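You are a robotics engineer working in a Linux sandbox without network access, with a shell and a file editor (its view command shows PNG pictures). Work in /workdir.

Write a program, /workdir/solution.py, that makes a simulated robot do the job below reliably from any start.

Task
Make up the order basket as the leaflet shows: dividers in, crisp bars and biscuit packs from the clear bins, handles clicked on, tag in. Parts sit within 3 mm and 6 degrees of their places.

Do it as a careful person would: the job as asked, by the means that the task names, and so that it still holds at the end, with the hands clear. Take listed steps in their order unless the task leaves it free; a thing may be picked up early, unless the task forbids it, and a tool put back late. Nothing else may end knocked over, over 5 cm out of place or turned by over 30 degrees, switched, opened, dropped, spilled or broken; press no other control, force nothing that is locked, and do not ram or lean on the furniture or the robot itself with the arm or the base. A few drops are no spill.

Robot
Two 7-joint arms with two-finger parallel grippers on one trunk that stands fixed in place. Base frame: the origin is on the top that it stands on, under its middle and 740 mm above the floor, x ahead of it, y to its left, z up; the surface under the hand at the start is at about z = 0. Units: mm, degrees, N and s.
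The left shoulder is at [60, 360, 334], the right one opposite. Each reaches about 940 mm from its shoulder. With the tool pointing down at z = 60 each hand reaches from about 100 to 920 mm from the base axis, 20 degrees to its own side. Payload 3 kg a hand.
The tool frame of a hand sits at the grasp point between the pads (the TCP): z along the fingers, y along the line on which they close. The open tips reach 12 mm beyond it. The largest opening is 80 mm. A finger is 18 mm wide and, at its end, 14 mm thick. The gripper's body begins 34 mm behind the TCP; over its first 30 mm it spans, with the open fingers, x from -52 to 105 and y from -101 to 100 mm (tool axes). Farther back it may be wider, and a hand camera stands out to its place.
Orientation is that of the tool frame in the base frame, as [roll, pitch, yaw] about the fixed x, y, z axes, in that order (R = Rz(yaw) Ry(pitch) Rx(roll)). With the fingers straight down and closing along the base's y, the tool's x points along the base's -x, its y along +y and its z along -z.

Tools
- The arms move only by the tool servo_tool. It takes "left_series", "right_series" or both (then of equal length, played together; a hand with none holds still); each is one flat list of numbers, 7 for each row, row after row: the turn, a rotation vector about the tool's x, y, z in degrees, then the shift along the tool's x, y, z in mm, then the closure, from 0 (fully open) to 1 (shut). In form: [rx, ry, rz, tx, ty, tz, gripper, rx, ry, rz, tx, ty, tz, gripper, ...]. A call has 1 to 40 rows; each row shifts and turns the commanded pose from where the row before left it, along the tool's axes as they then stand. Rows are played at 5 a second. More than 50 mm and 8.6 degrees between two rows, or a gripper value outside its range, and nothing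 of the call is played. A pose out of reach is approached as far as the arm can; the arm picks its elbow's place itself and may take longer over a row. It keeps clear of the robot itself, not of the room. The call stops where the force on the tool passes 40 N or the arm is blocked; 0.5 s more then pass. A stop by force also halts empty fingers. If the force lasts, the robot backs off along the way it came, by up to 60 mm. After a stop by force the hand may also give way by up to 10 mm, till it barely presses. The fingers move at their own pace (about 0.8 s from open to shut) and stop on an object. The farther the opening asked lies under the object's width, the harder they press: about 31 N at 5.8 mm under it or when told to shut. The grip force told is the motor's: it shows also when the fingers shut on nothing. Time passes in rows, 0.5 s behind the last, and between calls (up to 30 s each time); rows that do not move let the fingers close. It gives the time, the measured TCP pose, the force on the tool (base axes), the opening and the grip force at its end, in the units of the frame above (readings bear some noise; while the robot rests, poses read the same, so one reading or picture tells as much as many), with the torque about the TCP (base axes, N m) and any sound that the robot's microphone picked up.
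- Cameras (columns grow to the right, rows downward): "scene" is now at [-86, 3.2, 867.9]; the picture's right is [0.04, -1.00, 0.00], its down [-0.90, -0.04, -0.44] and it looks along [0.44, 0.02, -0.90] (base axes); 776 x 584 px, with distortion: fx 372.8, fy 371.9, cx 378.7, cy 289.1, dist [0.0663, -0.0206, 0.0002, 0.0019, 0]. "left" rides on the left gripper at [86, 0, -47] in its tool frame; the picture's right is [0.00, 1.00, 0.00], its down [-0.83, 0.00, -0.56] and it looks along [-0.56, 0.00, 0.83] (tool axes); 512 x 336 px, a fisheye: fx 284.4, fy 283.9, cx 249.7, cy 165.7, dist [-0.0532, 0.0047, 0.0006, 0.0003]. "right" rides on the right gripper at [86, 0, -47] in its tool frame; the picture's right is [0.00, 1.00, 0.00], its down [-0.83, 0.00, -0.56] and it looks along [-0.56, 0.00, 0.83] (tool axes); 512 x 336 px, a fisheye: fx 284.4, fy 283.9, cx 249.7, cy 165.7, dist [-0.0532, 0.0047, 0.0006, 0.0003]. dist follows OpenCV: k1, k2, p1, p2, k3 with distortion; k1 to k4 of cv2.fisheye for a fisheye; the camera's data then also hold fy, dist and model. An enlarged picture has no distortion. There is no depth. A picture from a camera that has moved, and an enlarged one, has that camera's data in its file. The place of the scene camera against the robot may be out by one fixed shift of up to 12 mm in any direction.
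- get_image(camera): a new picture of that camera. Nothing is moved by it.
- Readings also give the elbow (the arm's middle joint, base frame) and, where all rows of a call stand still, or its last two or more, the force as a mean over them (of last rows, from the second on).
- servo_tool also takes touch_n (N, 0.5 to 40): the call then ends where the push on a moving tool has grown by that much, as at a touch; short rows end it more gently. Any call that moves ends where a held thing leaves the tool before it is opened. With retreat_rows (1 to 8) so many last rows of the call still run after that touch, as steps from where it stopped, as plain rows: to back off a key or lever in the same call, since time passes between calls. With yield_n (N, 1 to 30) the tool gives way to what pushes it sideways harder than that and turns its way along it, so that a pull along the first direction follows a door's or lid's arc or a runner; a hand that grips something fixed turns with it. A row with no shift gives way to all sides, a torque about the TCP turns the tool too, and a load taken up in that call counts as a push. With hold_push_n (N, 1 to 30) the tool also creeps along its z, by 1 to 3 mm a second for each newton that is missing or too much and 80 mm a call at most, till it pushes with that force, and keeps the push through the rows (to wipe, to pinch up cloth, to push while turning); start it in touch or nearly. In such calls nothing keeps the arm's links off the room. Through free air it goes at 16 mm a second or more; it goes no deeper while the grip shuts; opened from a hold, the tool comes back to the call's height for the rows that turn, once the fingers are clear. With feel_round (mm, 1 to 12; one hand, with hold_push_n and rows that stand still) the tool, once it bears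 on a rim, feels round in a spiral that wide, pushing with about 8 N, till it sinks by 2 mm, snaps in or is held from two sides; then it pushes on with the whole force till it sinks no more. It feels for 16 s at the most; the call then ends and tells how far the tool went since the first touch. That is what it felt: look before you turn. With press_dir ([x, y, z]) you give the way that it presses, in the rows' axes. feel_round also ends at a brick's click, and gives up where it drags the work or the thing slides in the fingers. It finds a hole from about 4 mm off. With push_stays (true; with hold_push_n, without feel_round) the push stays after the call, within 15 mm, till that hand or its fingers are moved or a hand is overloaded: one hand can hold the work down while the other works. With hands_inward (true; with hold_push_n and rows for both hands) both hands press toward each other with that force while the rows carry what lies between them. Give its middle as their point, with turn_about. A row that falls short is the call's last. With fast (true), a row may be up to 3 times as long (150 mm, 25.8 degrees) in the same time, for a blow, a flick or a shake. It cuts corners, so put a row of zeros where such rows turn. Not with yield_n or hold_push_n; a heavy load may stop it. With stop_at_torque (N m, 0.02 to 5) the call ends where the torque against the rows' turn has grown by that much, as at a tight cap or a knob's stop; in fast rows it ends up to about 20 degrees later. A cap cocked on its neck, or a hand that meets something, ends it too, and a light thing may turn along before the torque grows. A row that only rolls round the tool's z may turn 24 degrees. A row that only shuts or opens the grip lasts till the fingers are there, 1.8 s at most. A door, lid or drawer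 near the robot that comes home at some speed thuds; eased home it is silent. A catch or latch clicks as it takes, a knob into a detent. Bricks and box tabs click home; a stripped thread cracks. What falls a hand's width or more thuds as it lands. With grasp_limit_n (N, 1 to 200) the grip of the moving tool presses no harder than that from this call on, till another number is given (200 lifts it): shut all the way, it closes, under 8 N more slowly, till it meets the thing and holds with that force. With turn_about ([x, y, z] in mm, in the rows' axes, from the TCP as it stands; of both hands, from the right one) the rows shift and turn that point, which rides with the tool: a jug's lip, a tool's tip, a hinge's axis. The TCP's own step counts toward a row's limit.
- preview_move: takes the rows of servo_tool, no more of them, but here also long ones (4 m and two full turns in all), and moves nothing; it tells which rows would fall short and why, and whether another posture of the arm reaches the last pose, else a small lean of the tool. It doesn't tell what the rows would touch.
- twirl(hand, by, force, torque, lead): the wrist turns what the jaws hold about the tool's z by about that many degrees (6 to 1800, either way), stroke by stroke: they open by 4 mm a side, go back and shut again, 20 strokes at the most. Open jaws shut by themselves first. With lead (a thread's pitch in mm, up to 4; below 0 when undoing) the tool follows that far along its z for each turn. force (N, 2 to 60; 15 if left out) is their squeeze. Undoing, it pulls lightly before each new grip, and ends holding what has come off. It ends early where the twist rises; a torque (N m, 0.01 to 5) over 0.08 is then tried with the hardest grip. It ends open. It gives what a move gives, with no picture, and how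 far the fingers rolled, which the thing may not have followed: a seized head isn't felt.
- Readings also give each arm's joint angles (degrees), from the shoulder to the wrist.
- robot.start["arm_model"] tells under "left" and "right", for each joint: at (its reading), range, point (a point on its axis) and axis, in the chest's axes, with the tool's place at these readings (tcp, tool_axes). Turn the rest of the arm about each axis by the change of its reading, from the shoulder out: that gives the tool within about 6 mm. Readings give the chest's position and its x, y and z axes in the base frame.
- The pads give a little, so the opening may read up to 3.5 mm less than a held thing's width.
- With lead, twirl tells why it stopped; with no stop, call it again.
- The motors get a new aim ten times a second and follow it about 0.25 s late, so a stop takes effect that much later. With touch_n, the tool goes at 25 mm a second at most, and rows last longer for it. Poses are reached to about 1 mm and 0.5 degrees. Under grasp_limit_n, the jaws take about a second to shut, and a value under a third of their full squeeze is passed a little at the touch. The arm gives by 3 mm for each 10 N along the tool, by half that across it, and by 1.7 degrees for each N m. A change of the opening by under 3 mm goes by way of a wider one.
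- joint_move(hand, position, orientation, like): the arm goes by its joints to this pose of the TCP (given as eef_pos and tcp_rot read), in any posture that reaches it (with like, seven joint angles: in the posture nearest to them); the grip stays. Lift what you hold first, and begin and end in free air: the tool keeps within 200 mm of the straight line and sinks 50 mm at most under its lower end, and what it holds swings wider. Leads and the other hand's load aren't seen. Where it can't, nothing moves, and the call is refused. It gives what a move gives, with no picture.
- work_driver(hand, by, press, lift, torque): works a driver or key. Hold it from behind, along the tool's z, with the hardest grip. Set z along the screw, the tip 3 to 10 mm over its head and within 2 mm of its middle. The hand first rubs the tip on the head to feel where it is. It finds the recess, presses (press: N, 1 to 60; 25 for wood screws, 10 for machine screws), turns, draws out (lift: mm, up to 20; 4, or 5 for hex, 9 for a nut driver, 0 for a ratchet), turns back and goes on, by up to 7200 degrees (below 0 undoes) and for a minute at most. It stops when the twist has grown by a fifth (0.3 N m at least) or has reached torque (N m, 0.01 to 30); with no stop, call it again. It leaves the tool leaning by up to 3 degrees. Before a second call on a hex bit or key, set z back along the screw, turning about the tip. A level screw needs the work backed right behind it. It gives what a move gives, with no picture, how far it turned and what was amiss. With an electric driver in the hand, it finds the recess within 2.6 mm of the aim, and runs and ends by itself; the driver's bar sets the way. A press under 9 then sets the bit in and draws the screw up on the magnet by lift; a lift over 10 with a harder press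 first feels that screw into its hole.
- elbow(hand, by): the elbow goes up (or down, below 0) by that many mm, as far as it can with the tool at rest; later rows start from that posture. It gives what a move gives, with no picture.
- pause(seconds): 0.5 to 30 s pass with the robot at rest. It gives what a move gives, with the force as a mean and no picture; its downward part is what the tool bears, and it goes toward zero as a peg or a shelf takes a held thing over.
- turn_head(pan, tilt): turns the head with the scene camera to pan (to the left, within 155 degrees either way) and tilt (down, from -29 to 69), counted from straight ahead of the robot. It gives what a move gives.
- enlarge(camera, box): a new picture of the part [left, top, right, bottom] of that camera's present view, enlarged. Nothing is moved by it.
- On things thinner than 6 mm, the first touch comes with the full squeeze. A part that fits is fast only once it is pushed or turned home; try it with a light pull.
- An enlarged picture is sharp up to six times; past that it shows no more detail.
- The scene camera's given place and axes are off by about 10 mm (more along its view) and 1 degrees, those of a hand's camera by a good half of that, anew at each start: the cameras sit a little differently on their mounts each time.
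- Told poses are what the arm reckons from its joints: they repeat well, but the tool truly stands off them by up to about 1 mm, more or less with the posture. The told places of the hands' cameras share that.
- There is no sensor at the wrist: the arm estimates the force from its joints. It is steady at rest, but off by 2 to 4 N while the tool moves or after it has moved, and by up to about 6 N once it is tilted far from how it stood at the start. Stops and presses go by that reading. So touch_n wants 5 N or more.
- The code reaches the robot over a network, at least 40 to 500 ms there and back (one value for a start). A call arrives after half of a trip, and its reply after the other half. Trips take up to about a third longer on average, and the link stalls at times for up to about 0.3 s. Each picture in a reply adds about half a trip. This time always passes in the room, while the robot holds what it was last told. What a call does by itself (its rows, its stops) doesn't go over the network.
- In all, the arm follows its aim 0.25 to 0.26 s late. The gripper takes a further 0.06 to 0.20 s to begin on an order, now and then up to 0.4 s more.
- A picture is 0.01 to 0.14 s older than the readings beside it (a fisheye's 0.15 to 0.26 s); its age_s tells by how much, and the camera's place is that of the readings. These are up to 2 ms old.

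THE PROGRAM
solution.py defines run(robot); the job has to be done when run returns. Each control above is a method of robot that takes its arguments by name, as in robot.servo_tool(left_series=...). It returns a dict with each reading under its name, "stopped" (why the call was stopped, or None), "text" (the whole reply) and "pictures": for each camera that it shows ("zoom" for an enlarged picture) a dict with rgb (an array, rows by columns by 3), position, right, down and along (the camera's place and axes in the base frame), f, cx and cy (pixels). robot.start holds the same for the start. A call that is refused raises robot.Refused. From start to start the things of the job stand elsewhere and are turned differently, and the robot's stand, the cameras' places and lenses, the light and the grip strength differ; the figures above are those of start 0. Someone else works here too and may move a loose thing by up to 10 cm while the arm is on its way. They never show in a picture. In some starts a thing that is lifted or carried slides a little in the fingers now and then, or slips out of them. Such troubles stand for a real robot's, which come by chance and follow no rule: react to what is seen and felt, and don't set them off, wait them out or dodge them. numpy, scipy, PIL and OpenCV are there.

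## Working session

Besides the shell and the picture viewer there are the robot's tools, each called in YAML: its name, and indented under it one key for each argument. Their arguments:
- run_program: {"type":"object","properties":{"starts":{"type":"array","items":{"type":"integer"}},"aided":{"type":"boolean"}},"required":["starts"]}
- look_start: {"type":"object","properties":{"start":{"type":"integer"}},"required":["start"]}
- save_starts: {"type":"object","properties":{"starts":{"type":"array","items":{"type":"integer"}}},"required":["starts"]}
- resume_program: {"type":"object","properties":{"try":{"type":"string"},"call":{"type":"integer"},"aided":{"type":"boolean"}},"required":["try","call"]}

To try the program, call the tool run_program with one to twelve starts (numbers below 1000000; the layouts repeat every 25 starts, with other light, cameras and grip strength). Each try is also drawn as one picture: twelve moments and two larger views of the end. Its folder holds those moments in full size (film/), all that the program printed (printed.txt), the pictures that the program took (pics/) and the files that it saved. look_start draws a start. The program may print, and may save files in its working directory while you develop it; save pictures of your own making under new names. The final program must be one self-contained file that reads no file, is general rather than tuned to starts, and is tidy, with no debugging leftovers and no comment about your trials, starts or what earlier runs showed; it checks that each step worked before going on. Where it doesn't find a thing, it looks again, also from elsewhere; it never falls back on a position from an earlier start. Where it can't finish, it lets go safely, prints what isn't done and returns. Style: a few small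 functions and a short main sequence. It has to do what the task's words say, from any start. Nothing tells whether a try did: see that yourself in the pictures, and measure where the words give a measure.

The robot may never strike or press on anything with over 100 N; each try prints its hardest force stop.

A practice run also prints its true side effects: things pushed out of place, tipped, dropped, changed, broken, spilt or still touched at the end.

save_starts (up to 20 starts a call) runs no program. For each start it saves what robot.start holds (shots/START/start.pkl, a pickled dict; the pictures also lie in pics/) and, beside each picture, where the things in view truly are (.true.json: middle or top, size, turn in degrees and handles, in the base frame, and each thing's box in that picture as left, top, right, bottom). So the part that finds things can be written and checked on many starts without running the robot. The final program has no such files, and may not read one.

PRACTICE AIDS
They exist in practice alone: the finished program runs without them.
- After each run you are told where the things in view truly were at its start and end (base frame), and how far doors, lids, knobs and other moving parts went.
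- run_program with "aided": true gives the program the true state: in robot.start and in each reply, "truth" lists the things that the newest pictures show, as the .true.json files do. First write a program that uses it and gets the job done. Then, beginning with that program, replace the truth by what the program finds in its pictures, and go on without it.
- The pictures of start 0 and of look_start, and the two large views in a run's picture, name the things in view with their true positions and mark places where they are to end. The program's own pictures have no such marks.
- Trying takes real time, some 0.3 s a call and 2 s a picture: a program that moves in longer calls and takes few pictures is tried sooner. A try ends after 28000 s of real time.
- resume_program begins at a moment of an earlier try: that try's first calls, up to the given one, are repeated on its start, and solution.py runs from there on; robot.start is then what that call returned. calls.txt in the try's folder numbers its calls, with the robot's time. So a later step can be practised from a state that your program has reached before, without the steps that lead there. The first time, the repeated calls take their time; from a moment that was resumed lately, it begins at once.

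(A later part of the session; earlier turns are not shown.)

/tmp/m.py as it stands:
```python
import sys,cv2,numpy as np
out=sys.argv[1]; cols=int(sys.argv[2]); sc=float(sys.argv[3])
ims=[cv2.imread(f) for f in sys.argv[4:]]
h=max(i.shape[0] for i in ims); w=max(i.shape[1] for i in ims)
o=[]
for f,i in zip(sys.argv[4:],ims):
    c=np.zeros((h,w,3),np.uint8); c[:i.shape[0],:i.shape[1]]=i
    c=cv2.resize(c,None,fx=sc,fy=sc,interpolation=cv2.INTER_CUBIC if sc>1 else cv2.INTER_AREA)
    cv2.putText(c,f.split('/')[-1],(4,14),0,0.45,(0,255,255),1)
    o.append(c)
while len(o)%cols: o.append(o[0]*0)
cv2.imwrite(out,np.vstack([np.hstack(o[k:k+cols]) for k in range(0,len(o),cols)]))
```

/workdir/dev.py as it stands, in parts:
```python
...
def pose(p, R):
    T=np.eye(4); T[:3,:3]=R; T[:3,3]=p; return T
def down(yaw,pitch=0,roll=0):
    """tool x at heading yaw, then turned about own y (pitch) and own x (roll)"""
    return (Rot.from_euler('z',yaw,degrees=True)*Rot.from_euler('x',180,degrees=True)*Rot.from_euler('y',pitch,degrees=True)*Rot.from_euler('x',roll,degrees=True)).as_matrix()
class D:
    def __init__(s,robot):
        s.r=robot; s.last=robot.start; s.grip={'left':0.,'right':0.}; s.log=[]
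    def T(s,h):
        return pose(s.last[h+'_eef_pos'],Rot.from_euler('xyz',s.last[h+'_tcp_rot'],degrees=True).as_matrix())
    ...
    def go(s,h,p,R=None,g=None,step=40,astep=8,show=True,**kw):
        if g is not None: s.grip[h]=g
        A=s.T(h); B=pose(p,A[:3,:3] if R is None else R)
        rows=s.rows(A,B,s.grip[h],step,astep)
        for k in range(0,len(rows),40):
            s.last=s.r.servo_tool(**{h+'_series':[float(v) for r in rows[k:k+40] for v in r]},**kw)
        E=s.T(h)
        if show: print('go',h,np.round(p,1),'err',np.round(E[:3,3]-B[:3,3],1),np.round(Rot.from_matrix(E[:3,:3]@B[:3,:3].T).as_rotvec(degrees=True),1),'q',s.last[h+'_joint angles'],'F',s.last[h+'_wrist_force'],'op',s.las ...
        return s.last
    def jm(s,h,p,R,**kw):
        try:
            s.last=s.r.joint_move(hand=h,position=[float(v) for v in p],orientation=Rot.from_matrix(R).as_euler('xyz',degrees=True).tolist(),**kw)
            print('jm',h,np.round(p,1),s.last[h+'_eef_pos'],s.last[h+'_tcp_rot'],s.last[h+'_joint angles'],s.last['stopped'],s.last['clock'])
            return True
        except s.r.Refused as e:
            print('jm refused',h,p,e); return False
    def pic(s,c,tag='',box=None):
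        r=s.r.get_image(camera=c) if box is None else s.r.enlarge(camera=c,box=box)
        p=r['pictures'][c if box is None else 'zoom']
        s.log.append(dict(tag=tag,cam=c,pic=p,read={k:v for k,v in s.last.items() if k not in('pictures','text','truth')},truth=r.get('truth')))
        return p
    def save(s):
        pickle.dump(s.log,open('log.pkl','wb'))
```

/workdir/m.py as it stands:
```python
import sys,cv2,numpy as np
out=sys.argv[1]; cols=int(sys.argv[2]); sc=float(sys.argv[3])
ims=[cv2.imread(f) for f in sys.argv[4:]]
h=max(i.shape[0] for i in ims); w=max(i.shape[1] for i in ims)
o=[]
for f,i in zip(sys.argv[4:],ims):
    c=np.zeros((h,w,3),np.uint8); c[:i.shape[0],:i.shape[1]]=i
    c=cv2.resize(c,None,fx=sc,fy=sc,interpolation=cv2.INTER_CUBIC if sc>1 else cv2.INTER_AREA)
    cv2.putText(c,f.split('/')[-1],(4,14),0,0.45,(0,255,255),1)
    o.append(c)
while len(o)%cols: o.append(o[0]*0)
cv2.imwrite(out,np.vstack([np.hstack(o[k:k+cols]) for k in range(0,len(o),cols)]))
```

View /workdir/v/a.png

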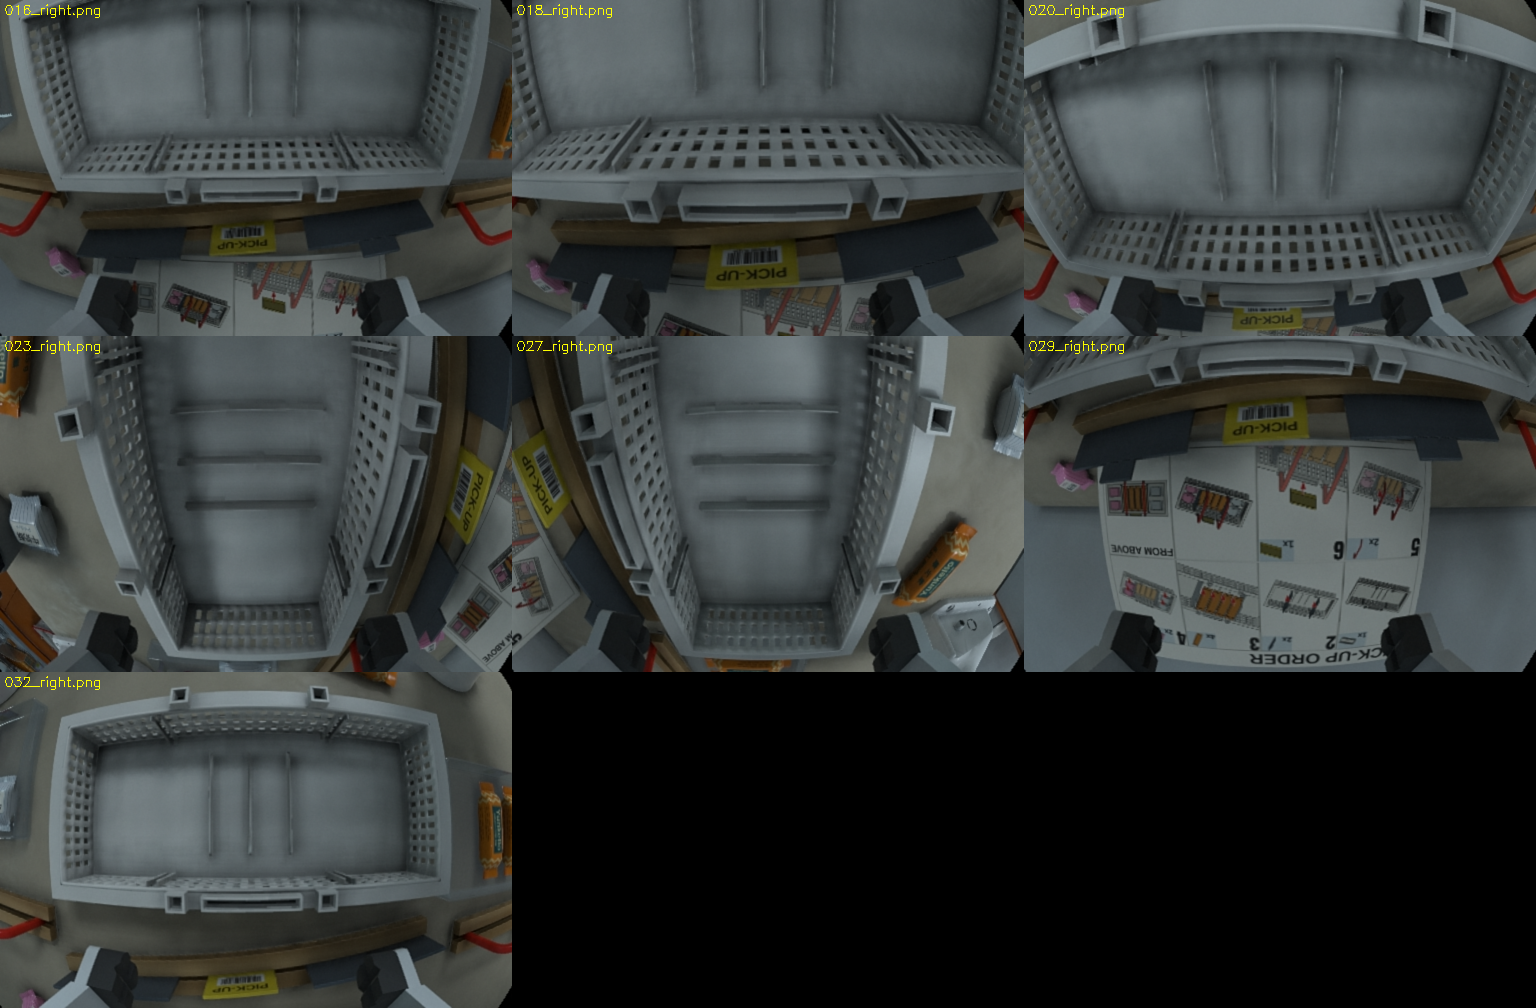

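```bash
cd /workdir; python3 - <<'E'
s=open('dev.py').read()
s=s.replace("s.log=[]\n","s.log=[]; s.cmd={h:s.T(h) for h in s.grip}\n",1)
s=s.replace("A=s.T(h); B=pose(p,A[:3,:3] if R is None else R)","A=s.cmd[h]; B=pose(p,A[:3,:3] if R is None else R)")
s=s.replace("        E=s.T(h)\n","        E=s.T(h); s.cmd[h]=E if s.last['stopped'] else B\n")
s=s.replace("            print('jm',h","            s.cmd[h]=pose(p,R); print('jm',h")
s+='''    def zoom(s,c,P,half,tag=''):
        ref=s.r.get_image(camera=c)['pictures'][c] if c=='scene' and not hasattr(s,'sc') else None
        if c=='scene':
            if ref is not None: s.sc=ref
            p=s.sc; v=np.array(P)-p['position']; x,y,z=v@p['right'],v@p['down'],v@p['along']
            r2=(x*x+y*y)/z/z; k=1+p['dist'][0]*r2+p['dist'][1]*r2*r2
            u,w=p['cx']+p['f']*x/z*k,p['cy']+p['f']*y/z*k; W,H=776,584
        else:
            T=s.T(c); v=T[:3,:3].T@(np.array(P)-T[:3,3])-[86,0,-47]
            x,y,z=v[1],v@[-.828,0,-.561],v@[-.561,0,.828]; r=np.hypot(x,y); th=np.arctan2(r,z); th=th*(1-.053*th*th)
            u,w=250+284*th*x/r,166+284*th*y/r; W,H=512,336
        hh=half*H/W
        u=np.clip(u,half,W-half); w=np.clip(w,hh,H-hh)
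        return s.pic(c,tag,[int(u-half),int(w-hh),int(u+half),int(w+hh)])
    def aim(s,h,P,heading,pitch,dist,roll=0):
        R=down(heading,pitch,roll); al=R@[-.561,0,.828]
        return s.go(h,np.array(P)-al*dist-R@[86,0,-47],R)
    def shut(s,h,g,**kw):
        s.grip[h]=g; s.last=s.r.servo_tool(**{h+'_series':[0,0,0,0,0,0,g]},**kw); print('grip',s.last[h+'_opening'],s.last[h+'_finger_force'],s.last[h+'_wrist_force'],s.last['clock'])
'''
open('dev.py','w').write(s)
E
cat > e2.py <<'E'
def run(robot):
    d=D(robot)
    d.go('left',[381,600,330],down(180))
    d.go('right',[450,0,310],down(180))
    B=lambda u,v,z:np.array([317,69,0])+Rot.from_euler('z',-89,degrees=True).apply([u,v,z])
    for tag,P in (('sockfar',B(55,81,78)),('pocket',B(20,81,78)),('slotfar',B(76,70,60)),('socknear',B(55,-81,78)),('slotnear',B(76,-68,60))):
        d.aim('right',P,180,34,150); d.pic('right',tag); d.zoom('right',P,45,tag)
    d.go('right',[330,0,200],down(180))
    P=B(76,70,35); d.aim('right',P,180,-10,170); d.pic('right','slotface'); d.zoom('right',P,70,'slotface')
    P=B(55,81,72); d.zoom('right',P,45,'sockface')
    d.go('right',[450,-50,250],down(180))
    P=np.array([596,-100,60]); d.aim('right',P,180,-10,200); d.pic('right','leaf'); d.zoom('right',P,90,'leaf')
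    d.zoom('right',P+[0,25,0],45,'leaf');d.zoom('right',P+[0,-25,0],45,'leaf')
    d.go('right',[450,-71,250],down(180))
    for name,P,hd in (('div',[505,-71,77],278),('tag',[487,63,54],278),('handle',[450,-267,93],266)):
        P=np.array(P,float)
        d.go('right',P+[0,0,100],down(hd),g=0.6); d.pic('right',name+' above')
        d.go('right',P,step=20); d.pic('right',name+' at'); d.shut('right',1); d.pic('right',name+' shut')
        d.go('right',P+[0,0,120],step=15); d.pic('right',name+' held')
        d.go('right',[420,-60,330],down(270,0,-50)); d.zoom('scene',[420-30,-60,330-30],75,name)
        d.go('right',P+[0,0,120],down(hd)); d.go('right',P+[0,0,1],step=10); d.shut('right',0.6); d.go('right',P+[0,0,120])
    d.go('right',[420,-60,330],down(270,0,-50),g=0); d.zoom('scene',[420,-60,380],110,'hand')
    d.go('right',[420,-60,330],down(180,-50,0)); d.zoom('scene',[420,-60,380],110,'hand')
    d.save()
E
cat dev.py e2.py > solution.py
```

```text
(no output)
```

run_program:
  starts: [0]

```text
start 0: the program ran to its end; ended at 79 s after 76 calls; force stops 0; side effects: none; picture: runs/007_start0/film.png
truly, at the start (base frame, mm): small order basket middle [317.0, 69.0, 39.0], turned -89.0 degrees; basket divider middle [468.0, 196.0, 46.0], turned -82.0 degrees; basket divider middle [505.0, -71.0, 46.0], turned -82.0 degrees; pick-up tag middle [487.0, 63.0, 34.0], turned -82.0 degrees; crisp bar middle [334.0, 496.0, 18.0], turned -87.0 degrees; crisp bar middle [335.0, 439.0, 18.0], turned -90.0 degrees; crisp bar middle [336.0, 382.0, 18.0], turned -88.0 degrees; crisp bar middle [132.0, 185.0, 14.0], turned 161.0 degrees; milk biscuit pack middle [93.0, 8.0, 15.0], turned 176.0 degrees; milk biscuit pack middle [309.0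, -261.0, 19.0], turned -92.0 degrees; peach biscuit pack middle [218.0, -345.0, 19.0], turned -92.0 degrees; peach biscuit pack middle [619.0, -248.0, 15.0], turned -60.0 degrees; clip-on handle middle [465.0, 430.0, 53.0], turned 4.0 degrees; clip-on handle middle [450.0, -267.0, 53.0], turned -4.0 degrees; low crisp bar bin middle [335.0, 410.0, 18.0], turned -89.0 degrees; leaflet middle [660.0, 51.0, 133.0], turned -89.0 degrees
truly, at the end (base frame, mm): small order basket middle [317.0, 69.0, 39.0], turned -89.0 degrees; basket divider middle [468.0, 196.0, 46.0], turned -82.0 degrees; basket divider middle [505.0, -72.0, 46.0], turned -82.0 degrees; pick-up tag middle [487.0, 62.0, 34.0], turned -82.0 degrees; crisp bar middle [334.0, 496.0, 18.0], turned -87.0 degrees; crisp bar middle [335.0, 439.0, 18.0], turned -90.0 degrees; crisp bar middle [336.0, 382.0, 18.0], turned -88.0 degrees; crisp bar middle [132.0, 185.0, 14.0], turned 161.0 degrees; milk biscuit pack middle [93.0, 8.0, 15.0], turned 176.0 degrees; milk biscuit pack middle [309.0, -261.0, 19.0], turned -92.0 degrees; peach biscuit pack middle [619.0, -248.0, 15.0], turned -60.0 degrees; clip-on handle middle [465.0, 430.0, 53.0], turned 4.0 degrees; clip-on handle middle [450.0, -267.0, 53.0], turned -4.0 degrees; grooved post middle [260.0, 615.0, 100.0], turned 90.0 degrees; grooved post middle [260.0, 685.0, 100.0], turned -90.0 degrees; name board middle [475.0, 735.0, 44.0], turned -90.0 degrees
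  63. 154.] err [0.1 0.2 0.1] [-0.2 -0.1  0. ] q [29.8, 23.4, 15.5, 115.8, -9.4, 42.0, -46.9] F [1.1, -1.9, -2.1] op 31.6 None 39.7
go right [487.  63.  54.] err [-0.3  0.   0.7] [-0.1 -0.2  0.1] q [31.8, 34.9, 12.5, 114.9, -14.0, 31.5, -43.9] F [0.2, -0.6, -0.2] op 31.6 None 41.4
grip 3.5 30.7 [-0.4, -0.7, -0.3] 42.8
go right [487.  63. 174.] err [ 0.1 -0.6  0.4] [-0.1 -0.2  0.1] q [28.5, 21.2, 16.9, 115.8, -8.9, 44.1, -47.4] F [1.3, 0.3, -2.6] op 3.5 None 45.1
go right [420 -60 330] err [0.1 0.2 1.1] [ 0.1 -0.1  0.1] q [12.3, 14.3, 18.4, 103.0, 20.4, 106.8, -60.0] F [0.8, -0.6, -3.3] op 3.5 None 47.4
go right [487.  63. 174.] err [-0.6 -0.5  0.9] [ 0.  -0.   0.1] q [27.5, 21.3, 17.9, 115.8, -9.1, 44.2, -47.3] F [-1.3, 0.0, -2.2] op 3.5 None 49.6
go right [487.  63.  55.] err [-0.4  0.   0.8] [ 0.  -0.   0.1] q [31.7, 34.9, 12.7, 114.9, -13.8, 31.6, -44.1] F [-0.7, -0.9, -2.0] op 3.5 None 52.6
grip 31.6 0.2 [-0.7, -0.7, -2.0] 54.0
go right [487.  63. 174.] err [ 0.1 -0.3  0.2] [ 0.  -0.   0.1] q [28.3, 21.3, 17.0, 115.7, -8.8, 44.2, -47.5] F [-0.7, 0.4, -2.4] op 31.6 None 55.2
go right [ 450. -267.  193.] err [ 0.  -0.3  1. ] [ 0.3 -0.2 -0. ] q [9.3, -11.6, 4.2, 155.1, 1.9, 36.3, -74.0] F [-0.6, 0.1, -2.7] op 31.6 None 57.8
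go right [ 450. -267.   93.] err [ 0.6 -0.5  0.9] [ 0.2 -0.1 -0. ] q [8.9, 6.0, 4.2, 155.9, -0.8, 17.9, -72.1] F [-0.5, -1.0, -3.1] op 31.6 None 59.5
grip 9.4 30.8 [-0.3, -0.8, -2.8] 60.7
go right [ 450. -267.  213.] err [-0.2 -0.6  1. ] [ 0.2 -0.1 -0. ] q [9.2, -14.5, 4.2, 154.2, 1.9, 40.1, -74.1] F [0.7, -1.3, -4.7] op 9.4 None 63.2
go right [420 -60 330] err [-0.2 -0.2  1.5] [ 0.1 -0.2  0.2] q [18.2, 13.8, 11.9, 103.0, 21.2, 107.3, -61.2] F [3.8, -0.6, -2.6] op 9.4 None 65.4
go right [ 450. -267.  213.] err [0.2 0.1 0.8] [-0.1 -0.1  0.2] q [9.4, -14.3, 4.3, 154.1, 1.4, 40.2, -73.8] F [-0.5, -0.3, -2.3] op 9.4 None 67.5
go right [ 450. -267.   94.] err [ 0.4 -0.2  0.8] [-0.1 -0.2  0.2] q [8.9, 5.8, 4.2, 155.9, -1.9, 18.2, -71.3] F [0.5, -1.3, -0.9] op 9.4 None 70.6
grip 32.4 0.0 [0.7, -1.2, -0.7] 71.8
go right [ 450. -267.  213.] err [ 0.  -0.1  1.4] [-0.1 -0.2  0.2] q [9.2, -14.5, 4.5, 154.1, 1.5, 40.1, -73.8] F [0.2, -0.7, -3.0] op 32.4 None 73.0
go right [420 -60 330] err [ 0.3 -0.5  1. ] [ 0.  -0.3  0.2] q [18.2, 13.7, 11.9, 103.1, 21.1, 107.2, -61.2] F [2.3, -0.6, -3.6] op 80.0 None 75.0
go right [420 -60 330] err [0.7 0.  0.6] [-0.  -0.1 -0.3] q [-16.5, -48.5, 68.8, 158.1, 21.7, 10.9, 37.2] F [0.2, 0.0, -1.0] op 80.0 None 79.0
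```

```bash
cd /workdir; d=$(ls -d runs/* | tail -1); cut -c1-190 $d/printed.txt | head -30; ls $d/pics | grep png | tr '\n' ' '
```

```text
go left [381 600 330] err [-0.5  0.8  0.2] [-0.2  0.   0. ] q [-18.1, -26.7, -17.6, 144.8, -8.8, 61.2, -29.7] F [-0.9, -0.5, -0.3] op 80.0 None 1.8
go right [450   0 310] err [-0.6 -0.3 -0.2] [ 0.  -0.1  0. ] q [30.6, -1.7, 12.1, 124.0, 0.3, 57.6, 42.4] F [1.5, -1.1, -2.1] op 80.0 None 3.5
go right [443.7  15.4 141. ] err [-0.6  0.1 -0.5] [-0.1  0.2  0.2] q [26.5, 28.7, 12.3, 107.8, 15.4, 72.2, 30.3] F [1.1, 0.4, -1.7] op 80.0 None 5.3
go right [443.   50.4 141. ] err [-0.3 -0.   0.1] [-0.1  0.1  0.2] q [28.6, 32.0, 13.2, 102.6, 15.4, 73.2, 33.4] F [0.2, -1.7, -0.8] op 80.0 None 6.5
go right [433.   -5.8 123. ] err [-0.  -0.1  0.1] [0.1 0.1 0. ] q [25.5, 27.4, 12.1, 113.0, 15.6, 68.6, 28.2] F [0.4, 1.5, -0.4] op 80.0 None 7.9
go right [281.7  12.6 141. ] err [-0.6 -0.2  0.3] [-0.1 -0.1  0.1] q [30.7, 12.1, 19.7, 134.7, 25.2, 59.2, 32.8] F [1.0, -0.7, -2.7] op 80.0 None 9.6
go right [295.   -8.2 123. ] err [-0.2 -0.7  0.3] [-0.   0.2  0.1] q [29.2, 13.7, 18.2, 135.7, 24.2, 57.8, 29.8] F [-0.3, -0.5, -1.3] op 80.0 None 10.7
go right [330   0 200] err [-0.1 -0.2  0.8] [ 0.1 -0.2  0.2] q [33.2, -5.0, 20.2, 146.0, 2.7, 38.5, 51.0] F [0.5, 1.2, -1.1] op 80.0 None 12.6
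go right [362.8  -5.8 125.7] err [-0.2 -0.3  0.4] [0.1 0.  0.1] q [31.8, 7.7, 16.4, 147.2, -27.5, 20.8, 73.1] F [-0.7, -0.7, -0.1] op 80.0 None 13.8
go right [450 -50 250] err [-0.4 -0.7  0. ] [ 0.   0.2 -0.2] q [23.1, -2.4, 15.3, 134.4, 1.1, 48.0, 37.8] F [0.6, 0.5, -3.4] op 80.0 None 15.8
go right [ 549.6 -100.   172.2] err [-0.3 -0.3  1. ] [ 0.2 -0.   0. ] q [18.9, 11.7, 9.2, 132.4, -13.7, 27.8, 39.3] F [-1.5, -0.4, -0.5] op 80.0 None 17.2
go right [450 -71 250] err [ 0.1 -0.4  0.8] [ 0.1 -0.1  0. ] q [21.5, -4.6, 14.9, 136.9, 1.6, 47.5, 35.3] F [2.0, -1.7, -0.9] op 80.0 None 19.4
go right [505. -71. 177.] err [ 0.5 -0.3  0.2] [0.1 0.1 0.3] q [17.1, 10.6, 15.7, 130.7, -4.3, 39.2, -62.3] F [-1.1, -2.1, -1.2] op 32.0 None 22.7
go right [505. -71.  77.] err [-0.2  0.2  0.5] [0.1 0.1 0.1] q [22.0, 23.4, 10.2, 130.7, -8.8, 26.5, -58.9] F [-0.7, -0.3, -1.2] op 32.0 None 24.4
grip 3.5 30.9 [-0.1, -0.3, -1.4] 25.8
go right [505. -71. 197.] err [0.  0.4 0.6] [0.1 0.1 0.1] q [19.2, 8.1, 13.8, 130.2, -2.7, 41.9, -63.1] F [0.4, 0.9, -3.9] op 3.5 None 28.2
go right [420 -60 330] err [ 0.  -0.4  0.3] [0.2 0.1 0.3] q [15.1, 14.2, 15.2, 103.1, 20.8, 107.2, -60.9] F [2.3, -2.3, -2.7] op 3.5 None 30.4
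go right [505. -71. 197.] err [ 0.5 -0.1  1. ] [ 0.  -0.   0.1] q [18.8, 8.1, 14.2, 130.2, -3.0, 41.9, -63.0] F [0.6, -0.6, -1.3] op 3.5 None 32.8
go right [505. -71.  78.] err [ 0.4 -0.3  0.8] [ 0.  -0.2  0.1] q [20.8, 23.3, 11.2, 130.8, -10.2, 26.5, -57.9] F [-0.2, 0.2, -0.7] op 3.5 None 35.8
grip 31.6 0.0 [-0.3, 0.1, -0.6] 37.0
go right [505. -71. 197.] err [-0.4  0.1  1.1] [ 0.  -0.2  0.1] q [17.7, 8.0, 15.3, 130.5, -3.4, 41.7, -62.6] F [0.1, 0.9, -2.7] op 31.6 None 38.2
go right [487.  63. 154.] err [0.1 0.2 0.1] [-0.2 -0.1  0. ] q [29.8, 23.4, 15.5, 115.8, -9.4, 42.0, -46.9] F [1.1, -1.9, -2.1] op 31.6 None 39.7
go right [487.  63.  54.] err [-0.3  0.   0.7] [-0.1 -0.2  0.1] q [31.8, 34.9, 12.5, 114.9, -14.0, 31.5, -43.9] F [0.2, -0.6, -0.2] op 31.6 None 41.4
grip 3.5 30.7 [-0.4, -0.7, -0.3] 42.8
go right [487.  63. 174.] err [ 0.1 -0.6  0.4] [-0.1 -0.2  0.1] q [28.5, 21.2, 16.9, 115.8, -8.9, 44.1, -47.4] F [1.3, 0.3, -2.6] op 3.5 None 45.1
go right [420 -60 330] err [0.1 0.2 1.1] [ 0.1 -0.1  0.1] q [12.3, 14.3, 18.4, 103.0, 20.4, 106.8, -60.0] F [0.8, -0.6, -3.3] op 3.5 None 47.4
go right [487.  63. 174.] err [-0.6 -0.5  0.9] [ 0.  -0.   0.1] q [27.5, 21.3, 17.9, 115.8, -9.1, 44.2, -47.3] F [-1.3, 0.0, -2.2] op 3.5 None 49.6
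go right [487.  63.  55.] err [-0.4  0.   0.8] [ 0.  -0.   0.1] q [31.7, 34.9, 12.7, 114.9, -13.8, 31.6, -44.1] F [-0.7, -0.9, -2.0] op 3.5 None 52.6
grip 31.6 0.2 [-0.7, -0.7, -2.0] 54.0
go right [487.  63. 174.] err [ 0.1 -0.3  0.2] [ 0.  -0.   0.1] q [28.3, 21.3, 17.0, 115.7, -8.8, 44.2, -47.5] F [-0.7, 0.4, -2.4] op 31.6 None 55.2
000_left.png 000_right.png 000_scene.png 005_right.png 006_zoom.png 008_right.png 009_zoom.png 011_right.png 012_zoom.png 014_right.png 015_zoom.png 018_right.png 019_zoom.png 022_right.png 023_zoom.png 024_zoom.png 028_right.png 029_zoom.png 030_zoom.png 031_zoom.png 035_right.png 037_right.png 039_right.png 042_right.png 044_scene.png 045_zoom.png 052_right.png 055_right.png 057_right.png 059_right.png 062_zoom.png 070_right.png 072_right.png 074_right.png 077_right.png 079_zoom.png 086_zoom.png 089_zoom.png 
```

```bash
cd /workdir/runs/007_start0/pics; python3 /tmp/m.py /workdir/v/a.png 3 1 006_zoom.png 009_zoom.png 012_zoom.png 015_zoom.png 019_zoom.png 023_zoom.png 024_zoom.png 028_right.png 029_zoom.png;  python3 /tmp/m.py /workdir/v/b.png 3 0.68 045_zoom.png 062_zoom.png 079_zoom.png 086_zoom.png 089_zoom.png; python3 /tmp/m.py /workdir/v/c.png 3 1 035_right.png 037_right.png 042_right.png 052_right.png 055_right.png 059_right.png 070_right.png 072_right.png 077_right.png
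```

```text
(no output)
```

View /workdir/v/a.png

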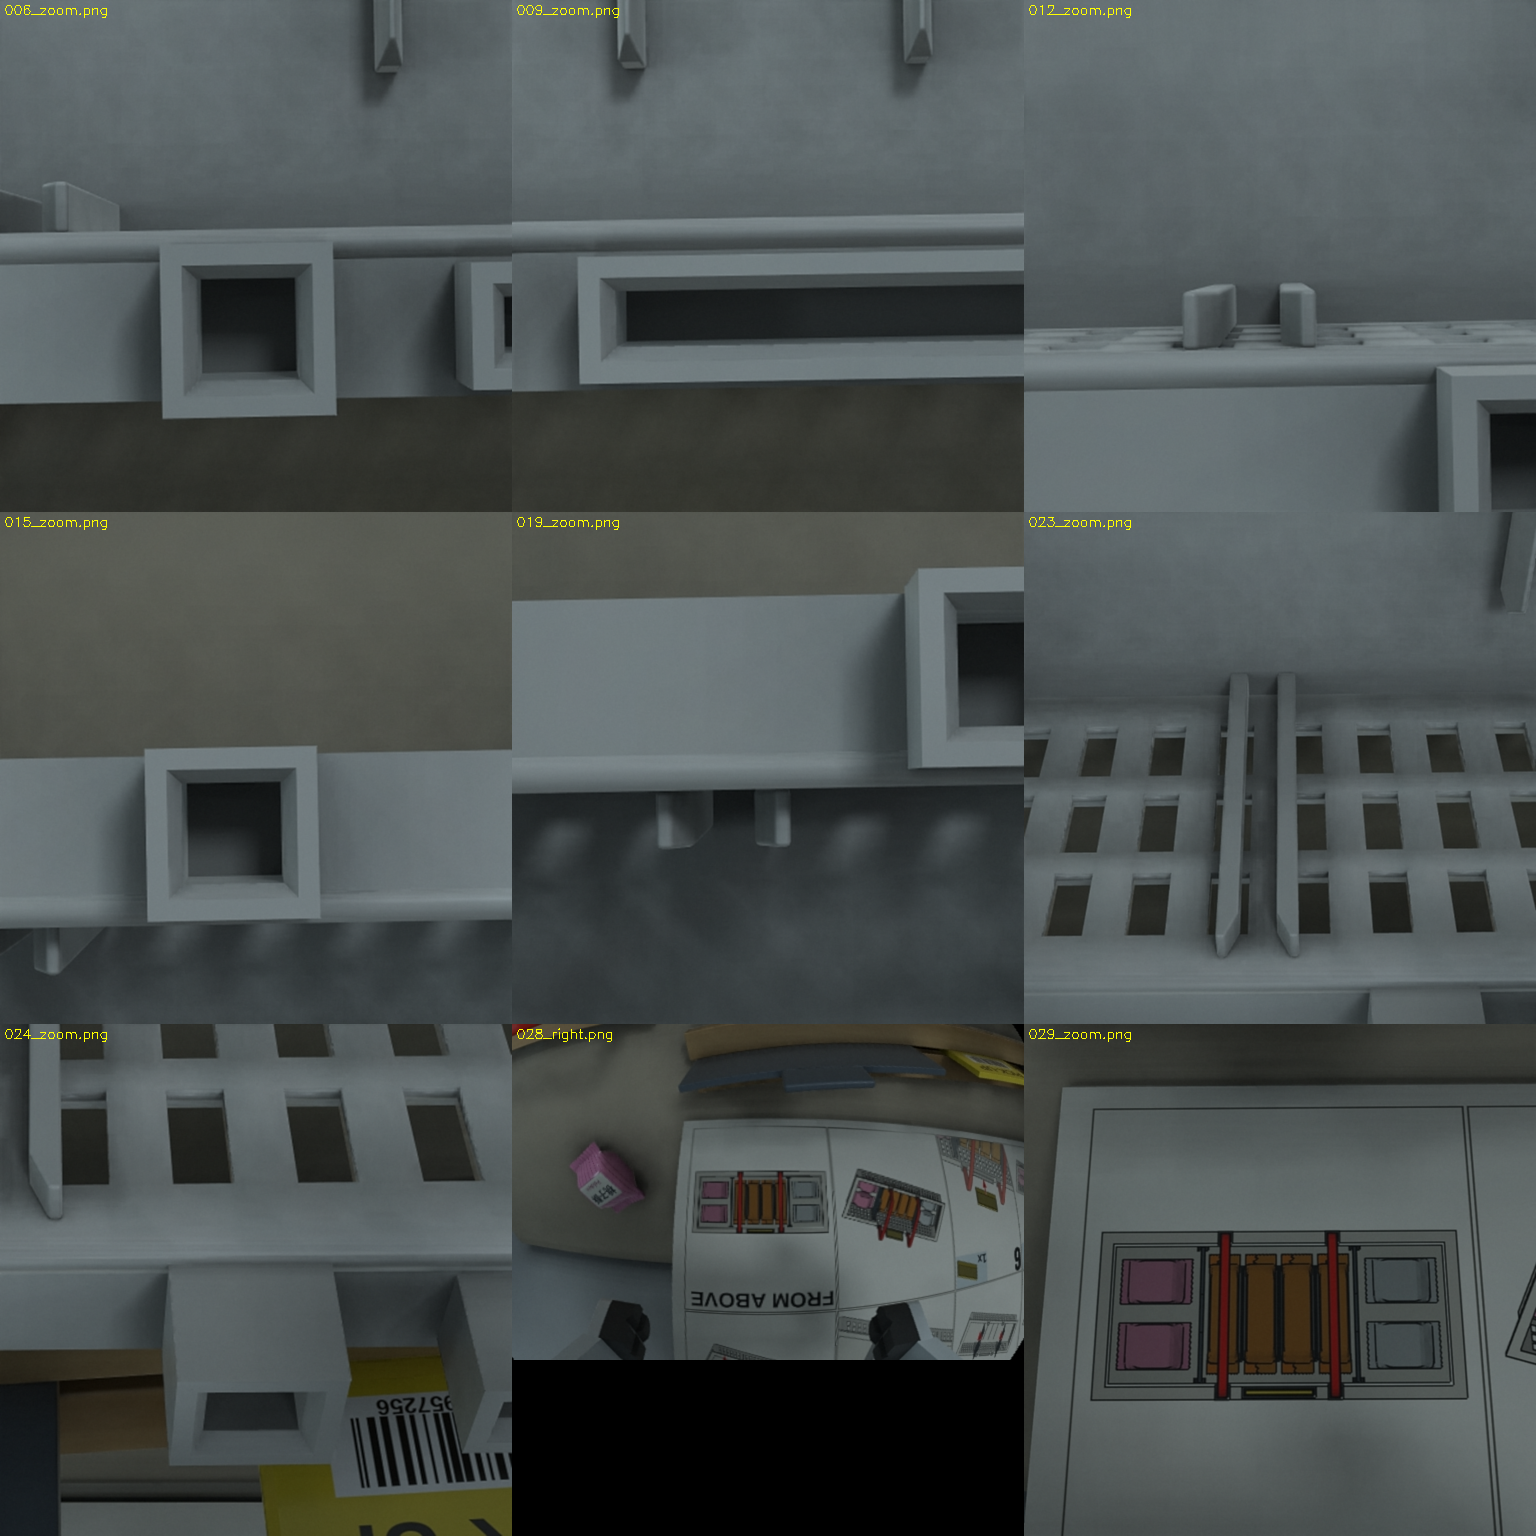

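View /workdir/v/b.png

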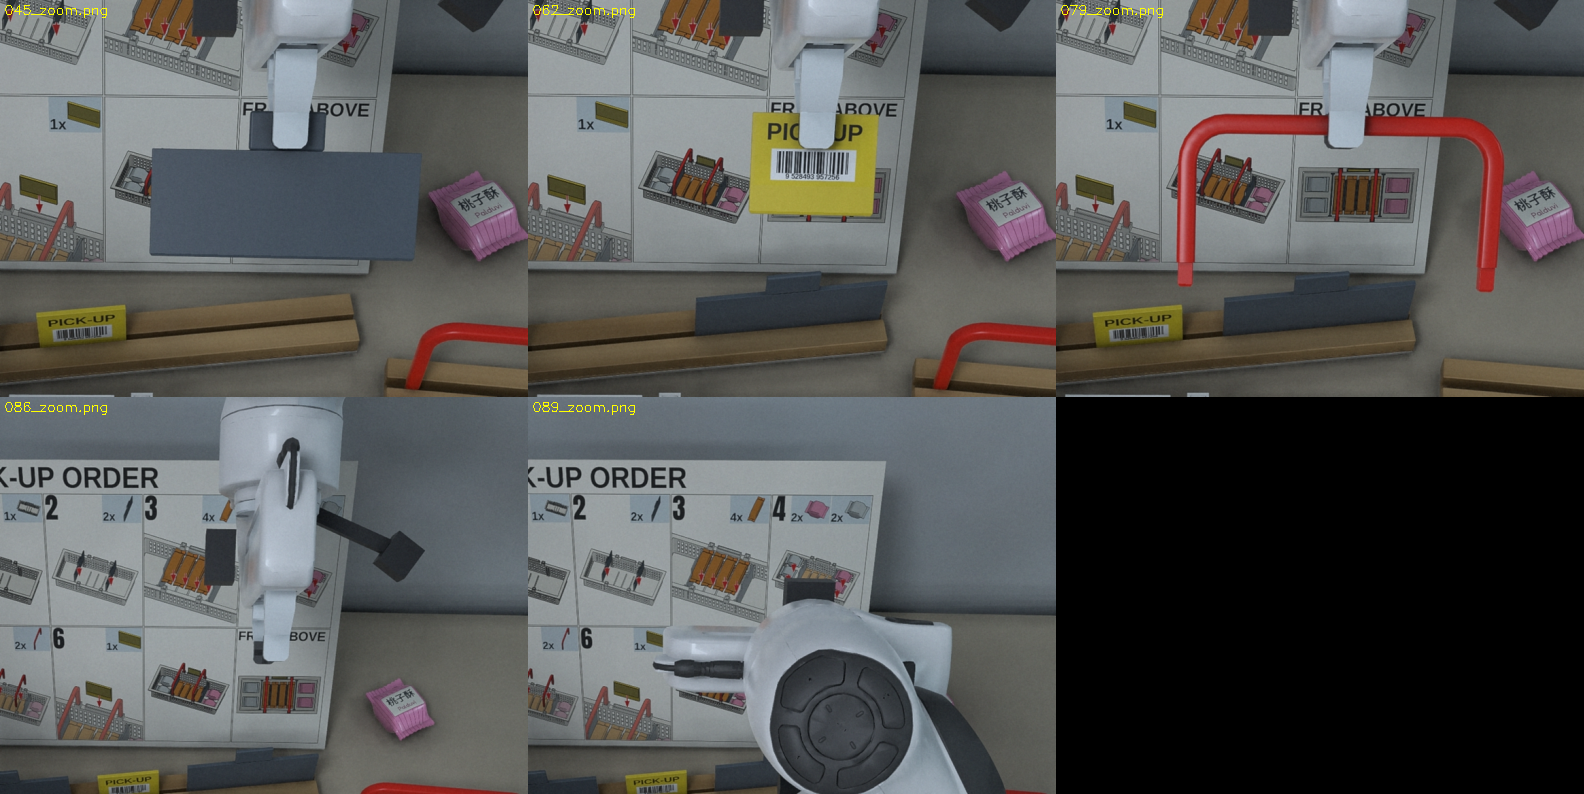

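View /workdir/v/c.png

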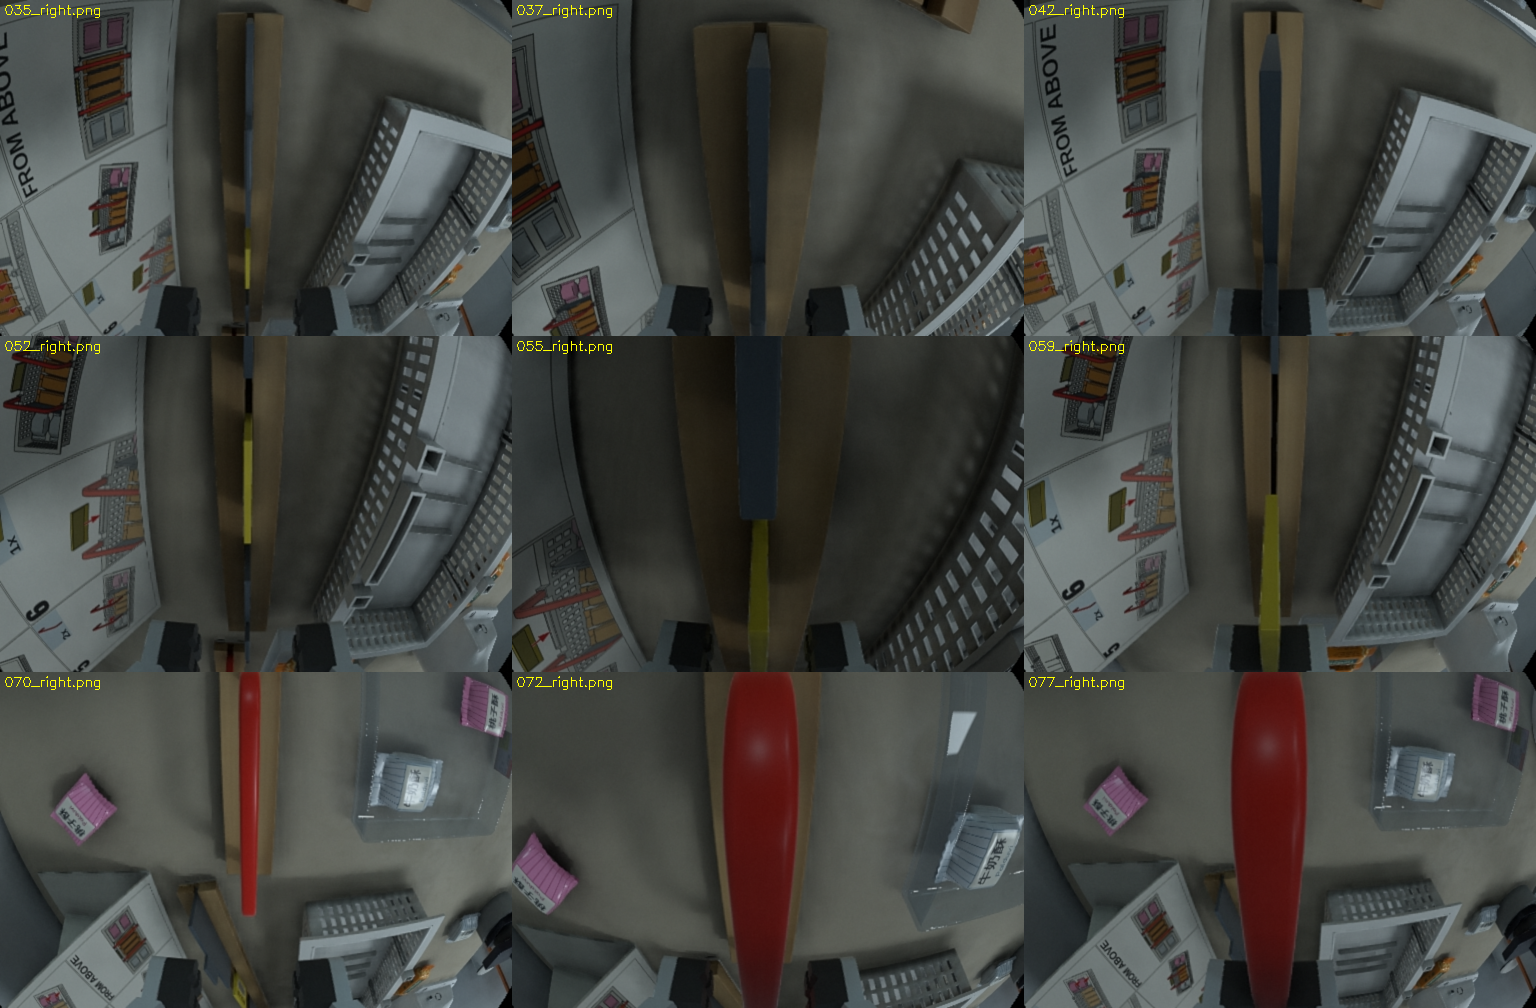

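```bash
cd /workdir; cat > an.py <<'E'
import numpy as np, cv2, pickle
from scipy.spatial.transform import Rotation as Rot
from scipy.optimize import least_squares
from scipy.ndimage import map_coordinates
def campose(p,fix=np.zeros(6)):
    R=np.array([p['right'],p['down'],p['along']]).T
    R=Rot.from_matrix(R).as_matrix()
    return R@Rot.from_rotvec(fix[3:],degrees=True).as_matrix(), np.array(p['position'])+R@fix[:3]
def proj(p,P,fix=np.zeros(6)):
    R,t=campose(p,fix); v=(np.atleast_2d(P)-t)@R
    m=p.get('model'); x,y,z=v.T
    if m=='fisheye':
        r=np.hypot(x,y)+1e-9; th=np.arctan2(r,z); k=p['dist']; t2=th*th
        s=th*(1+t2*(k[0]+t2*(k[1]+t2*(k[2]+t2*k[3]))))/r; a,b=x*s,y*s
    else:
        a,b=x/z,y/z
        if m=='radial':
            k=p['dist']; r2=a*a+b*b; s=1+r2*(k[0]+r2*(k[1]+r2*k[4]))
            a,b=a*s+2*k[2]*a*b+k[3]*(r2+2*a*a), b*s+k[2]*(r2+2*b*b)+2*k[3]*a*b
    return np.stack([p['cx']+p['f']*a,p['cy']+p.get('fy',p['f'])*b],1)
def rect(p,O,ex,ey,nx,ny,fix=np.zeros(6)):
    g=np.mgrid[0:ny,0:nx]; P=np.array(O)+g[1].reshape(-1,1)*np.array(ex)+g[0].reshape(-1,1)*np.array(ey)
    uv=proj(p,P,fix).astype(np.float32).reshape(ny,nx,2)
    return cv2.remap(np.ascontiguousarray(p['rgb'][:,:,::-1]),uv[...,0],uv[...,1],cv2.INTER_CUBIC)
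def load(n):
    import glob
    return pickle.load(open(glob.glob(f'/workdir/runs/{n:03d}_*/log.pkl')[0],'rb'))
E
cat > fit1.py <<'E'
from an import *
L=[l for l in load(6)+load(7) if l['cam']=='right' and l['tag'][:1] in 'bsp' or l['tag'] in('div above','tag above','tag held')]
names=['x','y','yaw','L','W','zr','su','sv','zs','so','sh','zh','pv','pl','pw','zp','phl','phw']
x0=np.array([317,69,-89,186,88,62,55,81,78,8,4.5,75,81,37,6,74,34,2.5]+[0]*6,float)
def box(cu,cv,hu,hv,z,pol):
    c=[(cu-hu,cv-hv),(cu+hu,cv-hv),(cu+hu,cv+hv),(cu-hu,cv+hv)]
    return [((*c[i],z),(*c[(i+1)%4],z),pol) for i in range(4)]
def segs(x):
    d=dict(zip(names,x)); S=box(0,0,d['L'],d['W'],d['zr'],-1)
    for a in(-1,1):
        for b in(-1,1):
            S+=box(a*d['su'],b*d['sv'],d['sh'],d['sh'],d['zh'],1)
            S+=box(a*d['su'],b*d['sv'],d['so'],d['so'],d['zs'],-1)
    S+=box(0,d['pv'],d['phl'],d['phw'],d['zp']-3,1)+box(0,d['pv'],d['pl'],d['pw'],d['zp'],-1)
    return S
S0=segs(x0); idx=[];ts=[]
for i,(a,b,pol) in enumerate(S0):
    l=np.linalg.norm(np.subtract(a,b)); n=max(3,int(l/6))
    for t in np.linspace(0,1,n+2)[1:-1]: idx.append(i); ts.append(t)
idx=np.array(idx); ts=np.array(ts)[:,None]; pol=np.array([s[2] for s in S0])[idx]
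def pts(x):
    S=segs(x); A=np.array([s[0] for s in S])[idx]; B=np.array([s[1] for s in S])[idx]
    R=Rot.from_euler('z',x[2],degrees=True); T=(B-A)/np.linalg.norm(B-A,axis=1)[:,None]
    return R.apply(A+(B-A)*ts)+[x[0],x[1],0], R.apply(T)
x=x0.copy()
for reach in (5,4,3,2,1.2,1,1):
    obs=[]; P,T=pts(x); N=np.cross(T,[0,0,1])
    for l in L:
        p=l['pic']; g=cv2.GaussianBlur(np.log(p['rgb'].astype(np.float32).mean(2)+5),(0,0),0.7); fx=x[-6:]
        u=proj(p,P,fx); t=proj(p,P+T*.1,fx)-u; t/=np.linalg.norm(t,axis=1)[:,None]; n=np.stack([-t[:,1],t[:,0]],1)
        dn=((proj(p,P+N*.1,fx)-u)*n).sum(1)*10; n*=np.sign(dn)[:,None]
        C=campose(p,fx)[1]; sc=p['f']/np.linalg.norm(P-C,axis=1)
        ok=(u[:,0]>8)&(u[:,0]<504)&(u[:,1]>8)&(u[:,1]<(270 if 'model' in p else 328))&((P-C)@p['along']>30)
        ok&=(pol>0)|(((C-P)*N).sum(1)<0)
        ok&=(pol<0)|(((C-P)*N).sum(1)<0.3*(C[2]-78))
        s=np.linspace(-reach,reach,41)
        Q=u[:,None]+n[:,None]*(s[None,:]*sc[:,None])[...,None]
        f=lambda Q:map_coordinates(g,[Q[...,1],Q[...,0]],order=1,mode='nearest')
        G=(f(Q+n[:,None]*.7)-f(Q-n[:,None]*.7))*pol[:,None]
        k=G.argmax(1); ok&=(k>0)&(k<40)&(G.max(1)>0.04)
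        obs.append((p,np.where(ok)[0],Q[np.arange(len(k)),k][ok],n[ok],sc[ok]))
    free=np.ones(len(x),bool)
    if reach>3: free[3:len(names)]=False
    free[names.index('zs')]=False
    def res(y):
        z=x.copy(); z[free]=y; P,_=pts(z)
        return np.concatenate([((proj(p,P[i],z[-6:])-q)*n).sum(1)/sc for p,i,q,n,sc in obs]+[(z-x0)*0.01])
    r=least_squares(res,x[free],loss='cauchy',f_scale=reach/6); x[free]=r.x
    print(reach,len(r.fun),np.median(abs(r.fun)).round(3))
print({k:round(v,2) for k,v in zip(names,x.tolist())},x[-6:].round(2)); np.save('fit0.npy',x)
E
python3 fit1.py
```

```text
5 1347 1.824
4 1202 1.352
3 1040 0.745
2 937 0.483
1.2 722 0.262
1 664 0.219
1 663 0.228
{'x': 316.53, 'y': 65.67, 'yaw': -87.56, 'L': 186.89, 'W': 89.9, 'zr': 58.53, 'su': 55.66, 'sv': 82.17, 'zs': 78.0, 'so': 8.12, 'sh': 4.14, 'zh': 76.3, 'pv': 82.13, 'pl': 35.03, 'pw': 5.62, 'zp': 73.4, 'phl': 33.52, 'phw': 1.37} [ -2.97 -13.    -0.39  -3.39  -0.12  -1.5 ]
```

```bash
cd /workdir; cat > ov.py <<'E'
exec(open('fit1.py').read().split("x=x0.copy()")[0])
import sys
x=x0 if sys.argv[1]=='0' else np.load('fit0.npy')
P,T=pts(x); ims=[]
for k in map(int,sys.argv[2:]):
    p=L[k]['pic']; im=cv2.resize(np.clip(p['rgb'][:,:,::-1]*1.5,0,255).astype(np.uint8),None,fx=1.5,fy=1.5,interpolation=cv2.INTER_CUBIC)
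    for u in proj(p,P,x[-6:]):
        if np.abs(u).max()<2000: cv2.circle(im,tuple(np.int32(((u+.5)*1.5-.5)*16)),12,(0,0,255),-1,cv2.LINE_AA,4)
    ims.append(im)
cv2.imwrite('v/a.png',np.vstack([np.hstack(ims[i:i+2]) for i in range(0,len(ims),2)]))
print([(i,l['tag']) for i,l in enumerate(L)])
E
python3 ov.py 0 2 3 6 8
```

```text
Traceback (most recent call last):
  File "/workdir/ov.py", line 10, in <module>
    cv2.imwrite('v/a.png',np.vstack([np.hstack(ims[i:i+2]) for i in range(0,len(ims),2)]))
                                     ~~~~~~~~~^^^^^^^^^^^^
ValueError: all the input array dimensions except for the concatenation axis must match exactly, but along dimension 0, the array at index 0 has size 504 and the array at index 1 has size 768
```

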